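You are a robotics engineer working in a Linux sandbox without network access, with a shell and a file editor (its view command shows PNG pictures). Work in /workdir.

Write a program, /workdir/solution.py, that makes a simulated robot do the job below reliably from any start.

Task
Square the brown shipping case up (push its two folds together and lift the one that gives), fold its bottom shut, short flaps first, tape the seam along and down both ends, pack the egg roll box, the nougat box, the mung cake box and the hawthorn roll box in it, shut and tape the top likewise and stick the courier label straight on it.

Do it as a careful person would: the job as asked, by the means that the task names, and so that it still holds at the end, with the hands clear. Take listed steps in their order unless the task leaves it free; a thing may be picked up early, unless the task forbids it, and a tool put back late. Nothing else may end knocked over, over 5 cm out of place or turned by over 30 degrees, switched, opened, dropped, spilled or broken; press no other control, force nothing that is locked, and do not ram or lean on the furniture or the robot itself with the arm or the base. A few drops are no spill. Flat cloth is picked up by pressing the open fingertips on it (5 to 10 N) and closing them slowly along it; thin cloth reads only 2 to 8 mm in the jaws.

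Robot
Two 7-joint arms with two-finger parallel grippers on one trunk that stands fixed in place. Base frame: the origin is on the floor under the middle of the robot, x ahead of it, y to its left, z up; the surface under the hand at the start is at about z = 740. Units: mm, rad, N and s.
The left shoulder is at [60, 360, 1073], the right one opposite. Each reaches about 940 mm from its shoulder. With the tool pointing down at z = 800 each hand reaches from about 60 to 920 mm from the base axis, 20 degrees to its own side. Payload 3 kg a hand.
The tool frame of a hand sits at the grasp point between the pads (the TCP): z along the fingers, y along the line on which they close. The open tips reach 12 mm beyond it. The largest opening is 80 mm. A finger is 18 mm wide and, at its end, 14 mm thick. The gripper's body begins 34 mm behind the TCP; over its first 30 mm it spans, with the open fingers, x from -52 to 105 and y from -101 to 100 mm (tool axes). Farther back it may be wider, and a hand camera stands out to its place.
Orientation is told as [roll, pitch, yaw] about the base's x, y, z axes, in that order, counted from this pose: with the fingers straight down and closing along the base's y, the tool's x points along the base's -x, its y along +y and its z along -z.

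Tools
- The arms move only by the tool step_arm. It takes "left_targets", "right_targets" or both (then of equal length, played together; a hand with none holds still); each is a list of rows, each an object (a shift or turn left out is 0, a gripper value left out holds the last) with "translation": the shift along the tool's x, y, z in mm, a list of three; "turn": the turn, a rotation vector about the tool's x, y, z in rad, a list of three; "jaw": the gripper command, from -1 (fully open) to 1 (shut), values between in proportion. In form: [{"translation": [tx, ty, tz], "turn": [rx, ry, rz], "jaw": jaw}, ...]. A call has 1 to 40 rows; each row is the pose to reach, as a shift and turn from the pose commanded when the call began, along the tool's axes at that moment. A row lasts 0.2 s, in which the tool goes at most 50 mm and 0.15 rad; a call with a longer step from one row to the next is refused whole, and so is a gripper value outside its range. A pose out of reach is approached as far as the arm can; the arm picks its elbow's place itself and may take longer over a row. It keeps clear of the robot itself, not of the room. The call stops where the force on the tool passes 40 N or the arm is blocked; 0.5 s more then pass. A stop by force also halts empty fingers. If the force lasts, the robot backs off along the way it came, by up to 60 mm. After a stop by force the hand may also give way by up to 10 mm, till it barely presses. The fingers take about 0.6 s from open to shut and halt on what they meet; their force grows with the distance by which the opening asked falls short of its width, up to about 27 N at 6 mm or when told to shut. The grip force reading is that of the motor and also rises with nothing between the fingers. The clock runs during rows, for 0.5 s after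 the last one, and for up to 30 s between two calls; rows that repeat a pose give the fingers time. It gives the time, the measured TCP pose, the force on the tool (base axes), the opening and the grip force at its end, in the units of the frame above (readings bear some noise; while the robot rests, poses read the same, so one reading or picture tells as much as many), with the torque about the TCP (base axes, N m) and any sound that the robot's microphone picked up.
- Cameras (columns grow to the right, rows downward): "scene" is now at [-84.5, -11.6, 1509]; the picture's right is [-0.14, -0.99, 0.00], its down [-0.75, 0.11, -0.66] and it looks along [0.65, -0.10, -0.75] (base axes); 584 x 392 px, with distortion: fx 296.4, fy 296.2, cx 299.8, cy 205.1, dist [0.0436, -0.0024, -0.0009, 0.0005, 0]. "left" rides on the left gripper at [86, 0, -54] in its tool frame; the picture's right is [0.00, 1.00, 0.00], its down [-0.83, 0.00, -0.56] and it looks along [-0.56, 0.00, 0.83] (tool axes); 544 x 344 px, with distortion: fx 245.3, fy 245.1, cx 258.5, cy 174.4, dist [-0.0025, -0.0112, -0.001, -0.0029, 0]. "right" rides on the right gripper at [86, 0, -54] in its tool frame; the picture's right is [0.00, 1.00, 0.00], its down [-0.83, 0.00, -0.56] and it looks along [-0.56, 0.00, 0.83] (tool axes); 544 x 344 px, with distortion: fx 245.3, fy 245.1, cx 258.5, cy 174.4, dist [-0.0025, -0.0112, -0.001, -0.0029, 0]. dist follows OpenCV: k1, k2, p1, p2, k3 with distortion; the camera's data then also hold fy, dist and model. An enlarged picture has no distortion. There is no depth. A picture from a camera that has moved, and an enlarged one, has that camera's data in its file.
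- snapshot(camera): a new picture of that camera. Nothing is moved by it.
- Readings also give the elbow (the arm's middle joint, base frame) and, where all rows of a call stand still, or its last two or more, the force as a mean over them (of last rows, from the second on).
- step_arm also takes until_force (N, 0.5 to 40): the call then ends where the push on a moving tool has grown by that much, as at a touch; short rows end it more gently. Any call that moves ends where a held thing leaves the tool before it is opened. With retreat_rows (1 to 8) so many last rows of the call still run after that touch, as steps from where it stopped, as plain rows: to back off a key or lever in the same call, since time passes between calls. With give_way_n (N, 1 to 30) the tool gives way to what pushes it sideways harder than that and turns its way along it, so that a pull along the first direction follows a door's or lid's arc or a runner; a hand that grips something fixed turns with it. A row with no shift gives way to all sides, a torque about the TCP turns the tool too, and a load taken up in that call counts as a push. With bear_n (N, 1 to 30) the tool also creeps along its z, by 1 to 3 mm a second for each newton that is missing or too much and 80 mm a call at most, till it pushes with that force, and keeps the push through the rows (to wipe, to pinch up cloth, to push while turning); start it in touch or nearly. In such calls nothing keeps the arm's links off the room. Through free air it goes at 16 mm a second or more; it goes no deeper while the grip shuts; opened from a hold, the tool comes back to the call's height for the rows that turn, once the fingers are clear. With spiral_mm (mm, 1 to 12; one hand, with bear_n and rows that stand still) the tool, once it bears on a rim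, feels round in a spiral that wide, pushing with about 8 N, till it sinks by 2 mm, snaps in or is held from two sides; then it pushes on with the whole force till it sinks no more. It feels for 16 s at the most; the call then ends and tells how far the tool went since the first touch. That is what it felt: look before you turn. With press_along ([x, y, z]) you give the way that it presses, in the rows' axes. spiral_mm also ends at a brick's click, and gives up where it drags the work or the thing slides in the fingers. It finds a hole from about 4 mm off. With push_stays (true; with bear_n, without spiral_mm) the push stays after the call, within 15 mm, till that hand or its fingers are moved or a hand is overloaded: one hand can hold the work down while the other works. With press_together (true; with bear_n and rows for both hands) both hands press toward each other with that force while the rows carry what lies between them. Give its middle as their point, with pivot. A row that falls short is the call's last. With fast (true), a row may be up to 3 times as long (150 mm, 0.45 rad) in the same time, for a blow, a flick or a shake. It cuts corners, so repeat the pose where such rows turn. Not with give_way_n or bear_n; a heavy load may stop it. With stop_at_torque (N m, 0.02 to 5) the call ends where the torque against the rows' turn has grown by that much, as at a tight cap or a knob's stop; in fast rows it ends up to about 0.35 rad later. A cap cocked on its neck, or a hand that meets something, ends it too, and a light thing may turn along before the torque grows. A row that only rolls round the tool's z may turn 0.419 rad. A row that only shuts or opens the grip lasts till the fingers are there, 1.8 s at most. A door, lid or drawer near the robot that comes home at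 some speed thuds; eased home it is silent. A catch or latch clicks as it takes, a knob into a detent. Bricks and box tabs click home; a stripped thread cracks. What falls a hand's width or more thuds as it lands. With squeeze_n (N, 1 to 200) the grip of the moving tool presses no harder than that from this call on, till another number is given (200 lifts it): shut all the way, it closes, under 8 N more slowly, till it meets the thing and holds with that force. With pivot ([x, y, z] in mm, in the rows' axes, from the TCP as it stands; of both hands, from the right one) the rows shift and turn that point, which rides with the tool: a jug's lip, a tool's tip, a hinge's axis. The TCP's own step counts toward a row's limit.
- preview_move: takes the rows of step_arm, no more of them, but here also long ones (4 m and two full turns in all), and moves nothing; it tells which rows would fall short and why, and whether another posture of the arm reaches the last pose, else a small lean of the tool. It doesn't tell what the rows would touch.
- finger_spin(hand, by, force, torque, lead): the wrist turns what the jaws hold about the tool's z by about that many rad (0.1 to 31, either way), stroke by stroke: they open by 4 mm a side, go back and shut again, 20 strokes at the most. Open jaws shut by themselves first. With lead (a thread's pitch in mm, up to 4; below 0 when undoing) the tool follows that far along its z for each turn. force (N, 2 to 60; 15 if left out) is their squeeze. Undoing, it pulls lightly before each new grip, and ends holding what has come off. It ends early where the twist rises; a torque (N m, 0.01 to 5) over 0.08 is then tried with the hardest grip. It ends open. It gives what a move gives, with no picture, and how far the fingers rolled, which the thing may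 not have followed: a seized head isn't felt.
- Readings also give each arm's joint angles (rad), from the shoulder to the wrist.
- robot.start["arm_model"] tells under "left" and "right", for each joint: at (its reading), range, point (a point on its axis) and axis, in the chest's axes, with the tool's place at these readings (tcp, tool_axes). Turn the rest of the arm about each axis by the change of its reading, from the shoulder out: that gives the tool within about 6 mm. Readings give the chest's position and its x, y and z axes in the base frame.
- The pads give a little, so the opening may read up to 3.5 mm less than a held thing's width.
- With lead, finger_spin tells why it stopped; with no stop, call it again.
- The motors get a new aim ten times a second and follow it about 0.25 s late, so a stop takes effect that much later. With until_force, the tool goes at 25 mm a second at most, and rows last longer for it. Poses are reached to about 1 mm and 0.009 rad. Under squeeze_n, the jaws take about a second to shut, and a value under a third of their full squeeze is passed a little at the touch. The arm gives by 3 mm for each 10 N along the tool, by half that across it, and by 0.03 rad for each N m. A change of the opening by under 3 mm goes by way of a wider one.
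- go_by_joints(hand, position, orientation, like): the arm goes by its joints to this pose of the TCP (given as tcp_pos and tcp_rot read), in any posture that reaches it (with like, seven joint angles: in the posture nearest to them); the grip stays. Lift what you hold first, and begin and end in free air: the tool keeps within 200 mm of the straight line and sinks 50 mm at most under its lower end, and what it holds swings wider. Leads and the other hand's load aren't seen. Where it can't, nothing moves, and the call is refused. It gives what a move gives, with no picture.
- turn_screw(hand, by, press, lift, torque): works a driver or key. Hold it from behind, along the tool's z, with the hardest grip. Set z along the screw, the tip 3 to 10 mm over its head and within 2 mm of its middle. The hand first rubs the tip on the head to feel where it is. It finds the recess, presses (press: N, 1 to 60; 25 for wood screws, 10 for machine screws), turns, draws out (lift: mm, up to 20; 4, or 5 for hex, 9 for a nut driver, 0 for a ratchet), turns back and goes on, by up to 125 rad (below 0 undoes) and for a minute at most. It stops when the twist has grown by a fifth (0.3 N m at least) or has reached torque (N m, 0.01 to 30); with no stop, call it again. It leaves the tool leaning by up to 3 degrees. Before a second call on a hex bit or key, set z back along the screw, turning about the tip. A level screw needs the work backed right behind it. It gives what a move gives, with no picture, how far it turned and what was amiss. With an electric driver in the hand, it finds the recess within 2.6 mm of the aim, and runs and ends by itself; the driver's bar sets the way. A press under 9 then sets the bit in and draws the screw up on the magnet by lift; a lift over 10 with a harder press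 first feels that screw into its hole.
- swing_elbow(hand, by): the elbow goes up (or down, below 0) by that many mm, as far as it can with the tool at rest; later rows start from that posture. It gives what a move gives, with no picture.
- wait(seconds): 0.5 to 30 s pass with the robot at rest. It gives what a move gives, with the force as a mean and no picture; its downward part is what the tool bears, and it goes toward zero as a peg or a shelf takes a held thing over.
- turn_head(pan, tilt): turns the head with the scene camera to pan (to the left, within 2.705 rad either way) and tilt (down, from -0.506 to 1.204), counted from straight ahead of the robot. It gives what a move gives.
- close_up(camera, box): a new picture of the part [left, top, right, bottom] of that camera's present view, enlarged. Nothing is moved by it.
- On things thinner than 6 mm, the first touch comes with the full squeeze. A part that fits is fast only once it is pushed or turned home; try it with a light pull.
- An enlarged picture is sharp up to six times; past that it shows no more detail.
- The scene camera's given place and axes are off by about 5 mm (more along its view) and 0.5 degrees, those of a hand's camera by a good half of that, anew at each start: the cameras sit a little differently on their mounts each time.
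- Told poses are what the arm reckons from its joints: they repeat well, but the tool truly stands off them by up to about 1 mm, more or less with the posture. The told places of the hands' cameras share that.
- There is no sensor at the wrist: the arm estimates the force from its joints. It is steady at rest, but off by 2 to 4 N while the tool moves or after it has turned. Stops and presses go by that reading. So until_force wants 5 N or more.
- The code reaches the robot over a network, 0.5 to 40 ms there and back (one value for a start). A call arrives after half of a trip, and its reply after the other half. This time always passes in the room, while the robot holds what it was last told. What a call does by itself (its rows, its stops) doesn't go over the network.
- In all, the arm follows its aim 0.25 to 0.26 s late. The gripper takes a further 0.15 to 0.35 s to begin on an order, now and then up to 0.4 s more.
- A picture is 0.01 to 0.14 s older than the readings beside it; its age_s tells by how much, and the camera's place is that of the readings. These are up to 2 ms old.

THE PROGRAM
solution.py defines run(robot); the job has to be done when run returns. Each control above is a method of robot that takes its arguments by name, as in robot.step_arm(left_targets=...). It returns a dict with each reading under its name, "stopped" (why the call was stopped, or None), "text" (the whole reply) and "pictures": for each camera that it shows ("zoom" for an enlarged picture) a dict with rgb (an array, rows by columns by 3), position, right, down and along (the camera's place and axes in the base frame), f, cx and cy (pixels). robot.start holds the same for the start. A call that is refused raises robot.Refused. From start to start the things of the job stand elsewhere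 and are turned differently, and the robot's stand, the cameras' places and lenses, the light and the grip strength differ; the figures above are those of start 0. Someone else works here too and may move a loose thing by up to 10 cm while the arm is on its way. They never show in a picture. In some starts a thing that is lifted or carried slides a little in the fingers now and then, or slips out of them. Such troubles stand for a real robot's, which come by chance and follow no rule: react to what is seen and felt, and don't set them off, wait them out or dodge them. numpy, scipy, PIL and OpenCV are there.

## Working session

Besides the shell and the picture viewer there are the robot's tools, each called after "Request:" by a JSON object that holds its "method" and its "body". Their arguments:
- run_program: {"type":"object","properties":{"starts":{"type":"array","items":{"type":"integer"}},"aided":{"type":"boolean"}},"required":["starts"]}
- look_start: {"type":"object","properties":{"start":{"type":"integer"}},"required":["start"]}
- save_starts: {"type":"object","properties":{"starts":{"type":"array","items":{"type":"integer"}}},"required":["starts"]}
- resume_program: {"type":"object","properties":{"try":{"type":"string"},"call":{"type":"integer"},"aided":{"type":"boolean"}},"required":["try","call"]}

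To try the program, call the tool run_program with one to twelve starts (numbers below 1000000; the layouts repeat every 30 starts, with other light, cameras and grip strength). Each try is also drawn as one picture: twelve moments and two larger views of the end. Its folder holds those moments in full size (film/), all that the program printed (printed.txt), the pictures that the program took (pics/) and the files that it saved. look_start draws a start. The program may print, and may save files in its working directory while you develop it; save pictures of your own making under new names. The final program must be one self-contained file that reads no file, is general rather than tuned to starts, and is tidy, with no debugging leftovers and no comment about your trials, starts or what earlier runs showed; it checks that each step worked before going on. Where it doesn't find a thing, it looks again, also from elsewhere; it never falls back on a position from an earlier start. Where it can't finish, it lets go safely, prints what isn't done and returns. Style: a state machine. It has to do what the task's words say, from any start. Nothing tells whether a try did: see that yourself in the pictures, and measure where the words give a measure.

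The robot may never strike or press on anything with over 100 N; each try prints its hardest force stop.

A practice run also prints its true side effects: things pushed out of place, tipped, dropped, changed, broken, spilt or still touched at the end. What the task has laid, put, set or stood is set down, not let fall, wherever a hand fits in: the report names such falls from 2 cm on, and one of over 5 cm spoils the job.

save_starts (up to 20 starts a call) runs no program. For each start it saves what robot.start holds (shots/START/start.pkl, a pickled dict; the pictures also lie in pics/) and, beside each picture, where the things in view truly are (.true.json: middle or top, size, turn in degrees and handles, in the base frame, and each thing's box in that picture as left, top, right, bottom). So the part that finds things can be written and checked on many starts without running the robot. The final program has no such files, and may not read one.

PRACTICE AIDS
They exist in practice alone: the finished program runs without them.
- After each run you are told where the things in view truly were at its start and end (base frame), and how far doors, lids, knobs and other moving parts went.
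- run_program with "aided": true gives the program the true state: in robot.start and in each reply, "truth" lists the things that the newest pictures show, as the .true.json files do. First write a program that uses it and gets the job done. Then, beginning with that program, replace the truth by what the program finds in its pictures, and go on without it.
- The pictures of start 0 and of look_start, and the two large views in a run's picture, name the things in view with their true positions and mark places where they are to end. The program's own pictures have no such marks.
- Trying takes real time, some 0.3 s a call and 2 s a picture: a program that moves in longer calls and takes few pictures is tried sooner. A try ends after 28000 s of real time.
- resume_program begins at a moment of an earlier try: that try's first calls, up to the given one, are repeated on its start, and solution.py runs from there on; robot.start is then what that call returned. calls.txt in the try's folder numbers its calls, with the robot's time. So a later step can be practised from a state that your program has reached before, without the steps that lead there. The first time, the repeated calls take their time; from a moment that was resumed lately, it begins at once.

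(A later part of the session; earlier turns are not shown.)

```bash
cd /workdir; ls; ls runs | tail -15; wc -l src/*
```

```text
dev
pics
runs
shots
solution.py
src
start0
073_start17
073_start2
073_start3
073_start6
074_start15
075_start0
075_start15
075_start18
075_start19
075_start31
075_start4
075_start42
075_start7
075_start8
075_start9
  241 src/a_base.py
   58 src/b_things.py
  224 src/c1_pictures.py
  205 src/c2_eyes.py
  128 src/d_moves.py
  735 src/e_job.py
 1591 total
```

```bash
cd /workdir; cat src/a_base.py src/b_things.py
```

```text
"""Squares a flat shipping case, shuts and tapes its bottom, packs four boxes, shuts and tapes its top and labels it.

Lengths are in mm, angles in degrees, forces in N; places are in the robot's base frame.
A pose is (TCP position, tool axes) or (TCP position, tool axes, jaw opening); None keeps a part as it is.
"""
import warnings
from collections import Counter
from contextlib import suppress

import cv2
import numpy as np
from scipy.optimize import least_squares
from scipy.spatial.transform import Rotation
from scipy.stats import theilslopes

UP = np.array([0.0, 0.0, 1.0])
FINGERS_DOWN = np.diag([-1.0, 1.0, -1.0])
HANDS = ("left", "right")
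SIDE = {"left": -1, "right": 1}
TABLE = 740.0
SHOULDER = {hand: np.array([60.0, -360.0 * SIDE[hand], 1073.0]) for hand in HANDS}


class Setback(Exception):
    """A step did not go as it should."""


def need(result, complaint):
    """Passes on what was found or checked, or raises a setback."""
    if not result:
        raise Setback(complaint)
    return result


# ---------------------------------------------------------------- geometry

def cos(angle):
    return np.cos(np.radians(angle))


def sin(angle):
    return np.sin(np.radians(angle))


def unit(v):
    return np.asarray(v, float) / np.linalg.norm(v)


def heading(angle):
    return np.array([cos(angle), sin(angle), 0.0])


def bearing(v):
    return np.degrees(np.arctan2(v[1], v[0]))


def wrap(angle, period=360.0):
    return (angle + period / 2) % period - period / 2


def turn(axis, angle):
    return Rotation.from_rotvec(unit(axis) * np.radians(angle)).as_matrix()


def at_height(p, z):
    return np.array([p[0], p[1], z], float)


def tool_axes(fingers, camera):
    """Tool axes with the fingers along one direction and the camera on the side of the other."""
    z = unit(fingers)
    x = unit(camera - z * (camera @ z))
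    return np.c_[x, np.cross(z, x), z]


def leaning(towards, angle):
    """Direction of fingers that point down while the wrist leans towards a level direction."""
    return -UP * cos(angle) - towards * sin(angle)


def looking(eye, target, top):
    """Pose that puts the hand's camera at eye, looking at target, with top at the picture's top."""
    along = unit(np.asarray(target, float) - eye)
    right = unit(np.cross(along, top))
    mount = np.c_[[0, 1, 0], [-0.827, 0, -0.562], [-0.562, 0, 0.827]]
    axes = Rotation.from_matrix(np.c_[right, np.cross(along, right), along] @ mount.T).as_matrix()
    return eye - axes @ [86, 0, -54], axes


def lean_and_yaw(axes, lowest_yaw):
    """Splits tool axes into a lean (rotation vector) and a yaw within one turn above lowest_yaw."""
    normal = np.cross(-UP, axes[:, 2])
    size = np.linalg.norm(normal)
    lean = normal / max(size, 1e-9) * np.arctan2(size, -axes[2, 2])
    camera = Rotation.from_rotvec(-lean).apply(axes[:, 0])
    return np.r_[lean, np.radians((bearing(-camera) - lowest_yaw) % 360 + lowest_yaw)]


def from_lean_and_yaw(w):
    return (Rotation.from_rotvec(w[:3]) * Rotation.from_rotvec(UP * w[3])).as_matrix() @ FINGERS_DOWN


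# ---------------------------------------------------------------- arms

class Arms:
    """Moves the hands through poses in the base frame and keeps track of what was last commanded."""

    REST = {"left": ([420.0, 340.0, 1040.0], [0.0, -0.5, 0.0, 2.7, 0.0, 1.0, 0.0]),
            "right": ([430.0, -480.0, 1040.0], [-0.3, -0.4, 0.0, 2.6, 0.0, 1.0, -0.3])}
    LOWEST_YAW = {"left": -240, "right": -110}

    def __init__(self, robot):
        self.robot = robot
        self.reading = robot.start
        self.aim = {hand: self.pose(hand) for hand in HANDS}
        self.sounds = []

    def pose(self, hand):
        axes = Rotation.from_euler("xyz", self.reading[hand + "_tcp_rot"]).as_matrix() @ FINGERS_DOWN
        return np.array(self.reading[hand + "_tcp_pos"], float), axes

    def force(self, hand):
        return np.array(self.reading.get(hand + "_mean force") or self.reading[hand + "_force"], float)

    def gap(self, hand):
        return self.reading[hand + "_finger_gap"]

    def call(self, control, **arguments):
        """Uses a control of the robot; a refusal gives None."""
        try:
            self.reading = getattr(self.robot, control)(**arguments)
        except self.robot.Refused:
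            return None
        self.sounds += str(self.reading.get("heard") or "").replace(",", " ").split()
        return self.reading

    def swing(self, hand, pose, posture):
        """Goes to a pose by the joints, ending in the posture nearest to the given one; tells whether there was a way."""
        with warnings.catch_warnings():
            warnings.simplefilter("ignore")
            angles = Rotation.from_matrix(pose[1] @ FINGERS_DOWN).as_euler("xyz")
        reply = self.call("go_by_joints", hand=hand, position=[float(v) for v in pose[0]],
                          orientation=angles.tolist(), like=list(posture))
        if not reply:
            return False
        if reply["stopped"]:
            self.aim[hand] = self.pose(hand)
            raise Setback(f"the {hand} arm was stopped ({reply['stopped']})")
        self.aim[hand] = np.array(pose[0], float), pose[1]
        return True

    def move(self, step=40.0, twist=7.5, hold=0, feel=None, **paths):
        """Takes the hands together through their poses in straight lines, step mm and twist degrees a row.

        With feel (N), the move ends at a touch; the result tells whether it did."""
        def line(start, end):
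            rotation = Rotation.from_matrix(start[1].T @ end[1]).as_rotvec()
            count = max(np.linalg.norm(end[0] - start[0]) / step, np.degrees(np.linalg.norm(rotation)) / twist)
            return count, lambda k: start[1] @ Rotation.from_rotvec(rotation * k).as_matrix()

        rows = self._rows(paths, lambda hand: line)
        return self._play({hand: r + r[-1:] * hold for hand, r in rows.items()}, feel)

    def travel(self, hold=0, pace=1.0, **paths):
        """Like move, at a share of full speed, with each hand turning the way round that its wrist allows."""
        def way_of(hand):
            offset = self.aim[hand][0] - SHOULDER[hand]
            roll = np.degrees(self.reading[hand + "_joint angles"][6])
            now = [lean_and_yaw(self.aim[hand][1], bearing(offset) - SIDE[hand] * roll - 180)]

            def line(start, end):
                before = now[0]
                after = before if end[1] is start[1] else lean_and_yaw(end[1], self.LOWEST_YAW[hand])
                now[0] = after
                angle = np.linalg.norm(after[:3] - before[:3]) + abs(after[3] - before[3])
                count = max(np.linalg.norm(end[0] - start[0]) / 42, angle / 0.135) / pace
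                return count, lambda k: from_lean_and_yaw(before + (after - before) * k)
            return line

        rows = self._rows(paths, way_of)
        self._play({hand: r + r[-1:] * hold for hand, r in rows.items()}, None)

    def _rows(self, paths, way_of):
        paths = {hand: path if isinstance(path, list) else [path] for hand, path in paths.items()}
        lines = {hand: way_of(hand) for hand in paths}
        now = {hand: self.aim[hand] for hand in paths}
        rows = {hand: [] for hand in paths}
        for i in range(max(map(len, paths.values()))):
            legs = {}
            for hand, path in paths.items():
                p, axes, gap = (*path[i], None)[:3] if i < len(path) else (None, None, None)
                end = now[hand][0] if p is None else np.array(p, float), now[hand][1] if axes is None else axes
                legs[hand] = (now[hand][0], end[0], gap, *lines[hand](now[hand], end))
                now[hand] = end
            count = max(1, *(int(np.ceil(leg[3] - 1e-6)) for leg in legs.values()))
            for hand, (start, end, gap, _, axes_at) in legs.items():
                rows[hand] += [(start + (end - start) * k / count, axes_at(k / count), gap)
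                               for k in range(1, count + 1)]
        return rows

    def _play(self, rows, feel):
        while any(rows.values()):
            count = min(40, *map(len, rows.values()))
            for hand in rows:
                for k in range(count):
                    if Rotation.from_matrix(self.aim[hand][1].T @ rows[hand][k][1]).magnitude() > 2.8:
                        count = k
                        break
            arguments = {"until_force": feel} if feel else {}
            for hand in rows:
                origin, own = self.aim[hand]
                arguments[hand + "_targets"] = [
                    {"translation": (own.T @ (p - origin)).tolist(),
                     "turn": Rotation.from_matrix(own.T @ axes).as_rotvec().tolist(),
                     **({} if gap is None else {"jaw": float(1 - gap / 40)})}
                    for p, axes, gap in rows[hand][:count]]
            reply = need(self.call("step_arm", **arguments), "the robot refused a move")
            short = "out of reach" in reply["text"]
            missed = max(np.linalg.norm(self.pose(hand)[0] - rows[hand][count - 1][0]) for hand in rows)
            for hand in rows:
                self.aim[hand] = self.pose(hand) if reply["stopped"] or short else rows[hand][count - 1][:2]
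                rows[hand] = rows[hand][count:]
            if reply["stopped"] and feel:
                return True
            if reply["stopped"] or short and missed > 8:
                raise Setback(f"a move was cut short ({reply['stopped'] or 'out of reach'})")
        return False

    def shifted(self, hand, by, gap=None):
        return self.aim[hand][0] + by, None, gap

    def grip(self, hand, gap):
        self.move(hold=6, **{hand: (None, None, gap)})
        return self.gap(hand)

    def rest(self, *hands):
        """Takes hands that are in free air up and back to their own sides."""
        self.travel(**{hand: [(at_height(self.aim[hand][0], max(self.aim[hand][0][2], 1000)), None),
                              (self.REST[hand][0], FINGERS_DOWN, 80)] for hand in hands})
        for hand in hands:
            self.swing(hand, (self.REST[hand][0], FINGERS_DOWN), self.REST[hand][1])


# ---------------------------------------------------------------- the things of the job

class Place:
    """Where a thing lies: its middle on the table and the bearing of its long axis."""

    def __init__(self, middle, angle, **more):
        self.middle = at_height(middle, TABLE)
        self.angle = float(angle)
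        self.along = heading(angle)
        self.across = np.cross(UP, self.along)
        self.__dict__.update(more)

    def point(self, along=0.0, across=0.0, height=0.0):
        return self.middle + along * self.along + across * self.across + height * UP

    def is_at(self, other, distance, angle):
        return np.linalg.norm(self.middle - other.middle) < distance and abs(wrap(self.angle - other.angle)) < angle


# The case: half lengths to the hinges of its flaps, and the heights of the long flaps' hinges.
CARD = 3.5
FLAP = 75.0
HALF_LONG, HALF_SHORT = 112.0, 77.0
RIM_BOTTOM_UP, RIM_UPRIGHT = 177.0, 103.7
SHORT_FLAP_DROP = 4.0
LONG_FLAP_HALF, SHORT_FLAP_HALF = 108.0, 71.5

# On the lying case, from the middle of its lower wall: the fold on the left and the hinge on the right.
FOLD, HINGE = 111.5, 108.5

# Angles of the far, near, right and left flaps, inward from upright.
OPEN, SPREAD, SHUT = (0, 0, 0, 0), (-44, -44, -30, -30), (90, 90, 90, 90)

# Where the work is done: both arms reach these places in every posture that the job needs.
BLANK_SPOT = Place([452, -286], -90)
CASE_SPOT = Place([468, -160], -120)
LABEL_SPOT = Place([377, -150], -90)
GUN_SPOT = Place([535, -625], -12)
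BOX_SPOT = Place([380, 230], 0)

# The tape gun, from the middle of its roll: where it is held, the end of its handle and its nose.
GUN_GRIP = (-71.0, -25.5, 29.0)
GUN_TAIL, GUN_NOSE = -186.0, 116.0

# Its roller, from the place where it is held.
ROLLER_REACH, ROLLER_LEAD = 175.0, 32.5

# How far the tape runs down each end.
TAPE_LEG = 48.0

# The label bends at a third and two thirds of its length; it lies this high on its feeder.
LABEL_LENGTH, LABEL_WIDTH, FEEDER_TOP = 90.0, 60.0, 75.0

# Boxes in the order of packing: height, place along the case, lean of the hand, height of what lies beneath.
BOXES = {"egg roll box": (38, -47, 22, 0), "hawthorn roll box": (36, 35, -16, 0),
         "nougat box": (30, -50, 18, 38), "mung cake box": (34, 35, -12, 36)}
```

```bash
cd /workdir; cat src/d_moves.py
```

```text
# ---------------------------------------------------------------- hand poses

def spoke(case, angle):
    """Direction in the lying case's cross-section, at an angle up from its long axis."""
    return case.along * cos(angle) + UP * sin(angle)


def clamp_poses(point, angle, roll, tilt, half):
    """Both hands' poses with the fingertips on the case's ends, half mm to either side of point.

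    The cameras are rolled from straight up towards the far side, the wrists tilted towards the cameras."""
    along = heading(angle)
    camera = UP * cos(roll) + np.cross(UP, along) * sin(roll)
    corner = 8 * np.sign(tilt)
    poses = {}
    for hand in HANDS:
        inward = -SIDE[hand] * along
        axes = tool_axes(inward * cos(tilt) - camera * sin(tilt), camera)
        poses[hand] = point - inward * half + corner * camera - axes @ [corner, 0, 12], axes, 30
    return poses


def both(steps):
    """Turns a list of pairs of poses into a path for each hand."""
    return {hand: [step[hand] for step in steps] for hand in HANDS}


def against_flap(hinge, out, angle, radius, axes, outline, clear=0.0, face=1):
    """TCP at which a finger just touches a flap, the first point of its outline being radius mm from the hinge.

    The flap's angle counts inward from upright; face is 1 for its outer face and -1 for its inner one."""
    along = UP * cos(angle) - out * sin(angle)
    normal = face * (out * cos(angle) + UP * sin(angle))
    points = np.vstack([np.linspace(p, q, 20) for p, q in zip(outline, outline[1:])]) @ axes.T
    offsets = points - points[0]
    depth = (offsets @ normal)[offsets @ along + radius <= FLAP].min()
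    return hinge + along * radius + normal * (CARD / 2 + clear - depth) - points[0]


def spread_long(case, hand, angle, clear=0.0, above=0.0):
    """Pose with the fingertips on the inner face of the hand's long flap."""
    out = SIDE[hand] * case.across
    axes = tool_axes(leaning(out, np.interp(angle, [-20, 0], [12, 16])), out)
    hinge = case.point(height=case.rim) + out * HALF_SHORT
    return against_flap(hinge, out, angle, 52, axes, [[8, 0, 12], [-8, 0, 12]], clear, -1) + above * UP, axes, 40


def fold_long(case, hand, angle, clear=0.0, above=0.0):
    """Pose with the fingertips on the outer face of the hand's long flap."""
    shift, gap, tilt, radius = (45, 80, 25, 70) if hand == "left" else (-50, 40, 30, 58)
    out = SIDE[hand] * case.across
    axes = tool_axes(leaning(out, np.interp(angle, [-35, -8, 22], [0, 0.6 * tilt, tilt])), out)
    hinge = case.point(shift, height=case.rim) + out * HALF_SHORT
    outline = [[-8, 0, 12], [8, 0, 12], [-8, 0, 12], [-9, 0, 10], [-9, 0, -34]]
    p = against_flap(hinge, out, angle, np.interp(angle, [30, 80], [63, radius]), axes, outline, clear)
    return p + above * UP, axes, gap


def at_short(case, hand, angle, face, clear=0.0, above=0.0):
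    """Pose with the inner finger on the hand's short flap."""
    out = SIDE[hand] * case.along
    axes = tool_axes(leaning(out, np.interp(angle, [0, 60], [0, 16])), SIDE[hand] * case.across)
    gap = 50 if face < 0 else np.interp(angle, [0, 60], [20, 80])
    pad, back = gap / 2, gap / 2 + 13
    outline = np.array([[0, pad, 12], [0, back, 12]] if face < 0 else
                       [[0, back, 12], [0, pad, 12], [0, back, 12], [0, back + 1, 0], [0, back + 12, -34]])
    outline[:, 1] *= np.sign(axes[:, 1] @ -out)
    hinge = case.point(height=case.rim - SHORT_FLAP_DROP) + out * HALF_LONG
    p = against_flap(hinge, out, angle, np.interp(angle, [-20, 0], [56, 50]), axes, outline, clear, face)
    return p + above * UP, axes, gap


def hold_top(case, hand, height, along, across, yaw=0.0, tilt=25.0, gap=80):
    """Pose of a hand that leans to its own side, the middle between its fingertips at a place over the shut flaps."""
    out = turn(UP, yaw) @ case.across * SIDE[hand]
    axes = tool_axes(leaning(out, tilt), out)
    return case.point(along, across, case.rim + CARD / 2 + height) - axes @ [8, 0, 12], axes, gap


def gun_pose(case, along, height, lean, reach=ROLLER_REACH):
    """Pose of the right hand with the gun's roller over the seam and its handle leaning ahead."""
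    handle = UP * cos(lean) + case.along * sin(lean)
    behind = UP * sin(lean) - case.along * cos(lean)
    roller = case.point(along, 0, case.rim + CARD / 2 + height)
    return roller + reach * handle + ROLLER_LEAD * behind, tool_axes(-case.across, handle)


def gun_grip(gun, above=0.0):
    return gun.point(*GUN_GRIP) + above * UP, tool_axes(-UP, -gun.along)


def slid(pose, slide):
    """The pose in which the hand holds a thing as it would in the given one, had the thing not slid in the fingers."""
    axes = pose[1] @ turn([0, 1, 0], slide[0])
    return pose[0] - slide[1] * axes[:, 2], axes


def box_grip(box, above=0.0, fingers=None):
    """Pose of the left hand on a box. It leans as it must in the case, unless the fingers' direction is given."""
    camera = heading(wrap(box.angle - 100, 180) + 100)
    return (box.point(height=np.clip(box.foot, 0, 8) + box.height - 2 + above),
            tool_axes(leaning(-camera, 15) if fingers is None else fingers, camera))


def stretched_fingers(box):
    """The direction in which the left hand's fingers reach a box that is too far for the usual grip, else None."""
    p, axes = box_grip(box)
    away = at_height(p - SHOULDER["left"], 0)
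    if np.linalg.norm(away - at_height(210 * axes[:, 2], 0)) > 775:
        return leaning(-unit(away), np.clip((np.linalg.norm(away) - 765) / 3.6, 0, 18))
    return None


def label_grip(label, bend, gap, depth=14.0, clear=0.0):
    """Pose with the lower pad under the label's free end, which is bent up and lies depth mm within the fingers."""
    axes = tool_axes(leaning(-label.along, 30), -label.across)
    normal = label.along * sin(60) + UP * cos(60)
    end = label.point(-15 - 30 * cos(bend), 0, FEEDER_TOP + 33 * sin(bend))
    return end + axes[:, 2] * (depth - 12) + normal * (gap / 2 - clear), axes, gap


def label_over(case, slope, above=0.0, back=0.0):
    """Pose in which the held label rises at a slope from the place of its free end on the far flap."""
    axes = tool_axes(leaning(case.along, 28), case.across)
    free_end = case.point(back - LABEL_LENGTH / 2, 38, case.rim + CARD / 2 + above)
    return free_end + 59.5 * (case.along * cos(slope) + UP * sin(slope)) - 27 * axes[:, 2], axes
```

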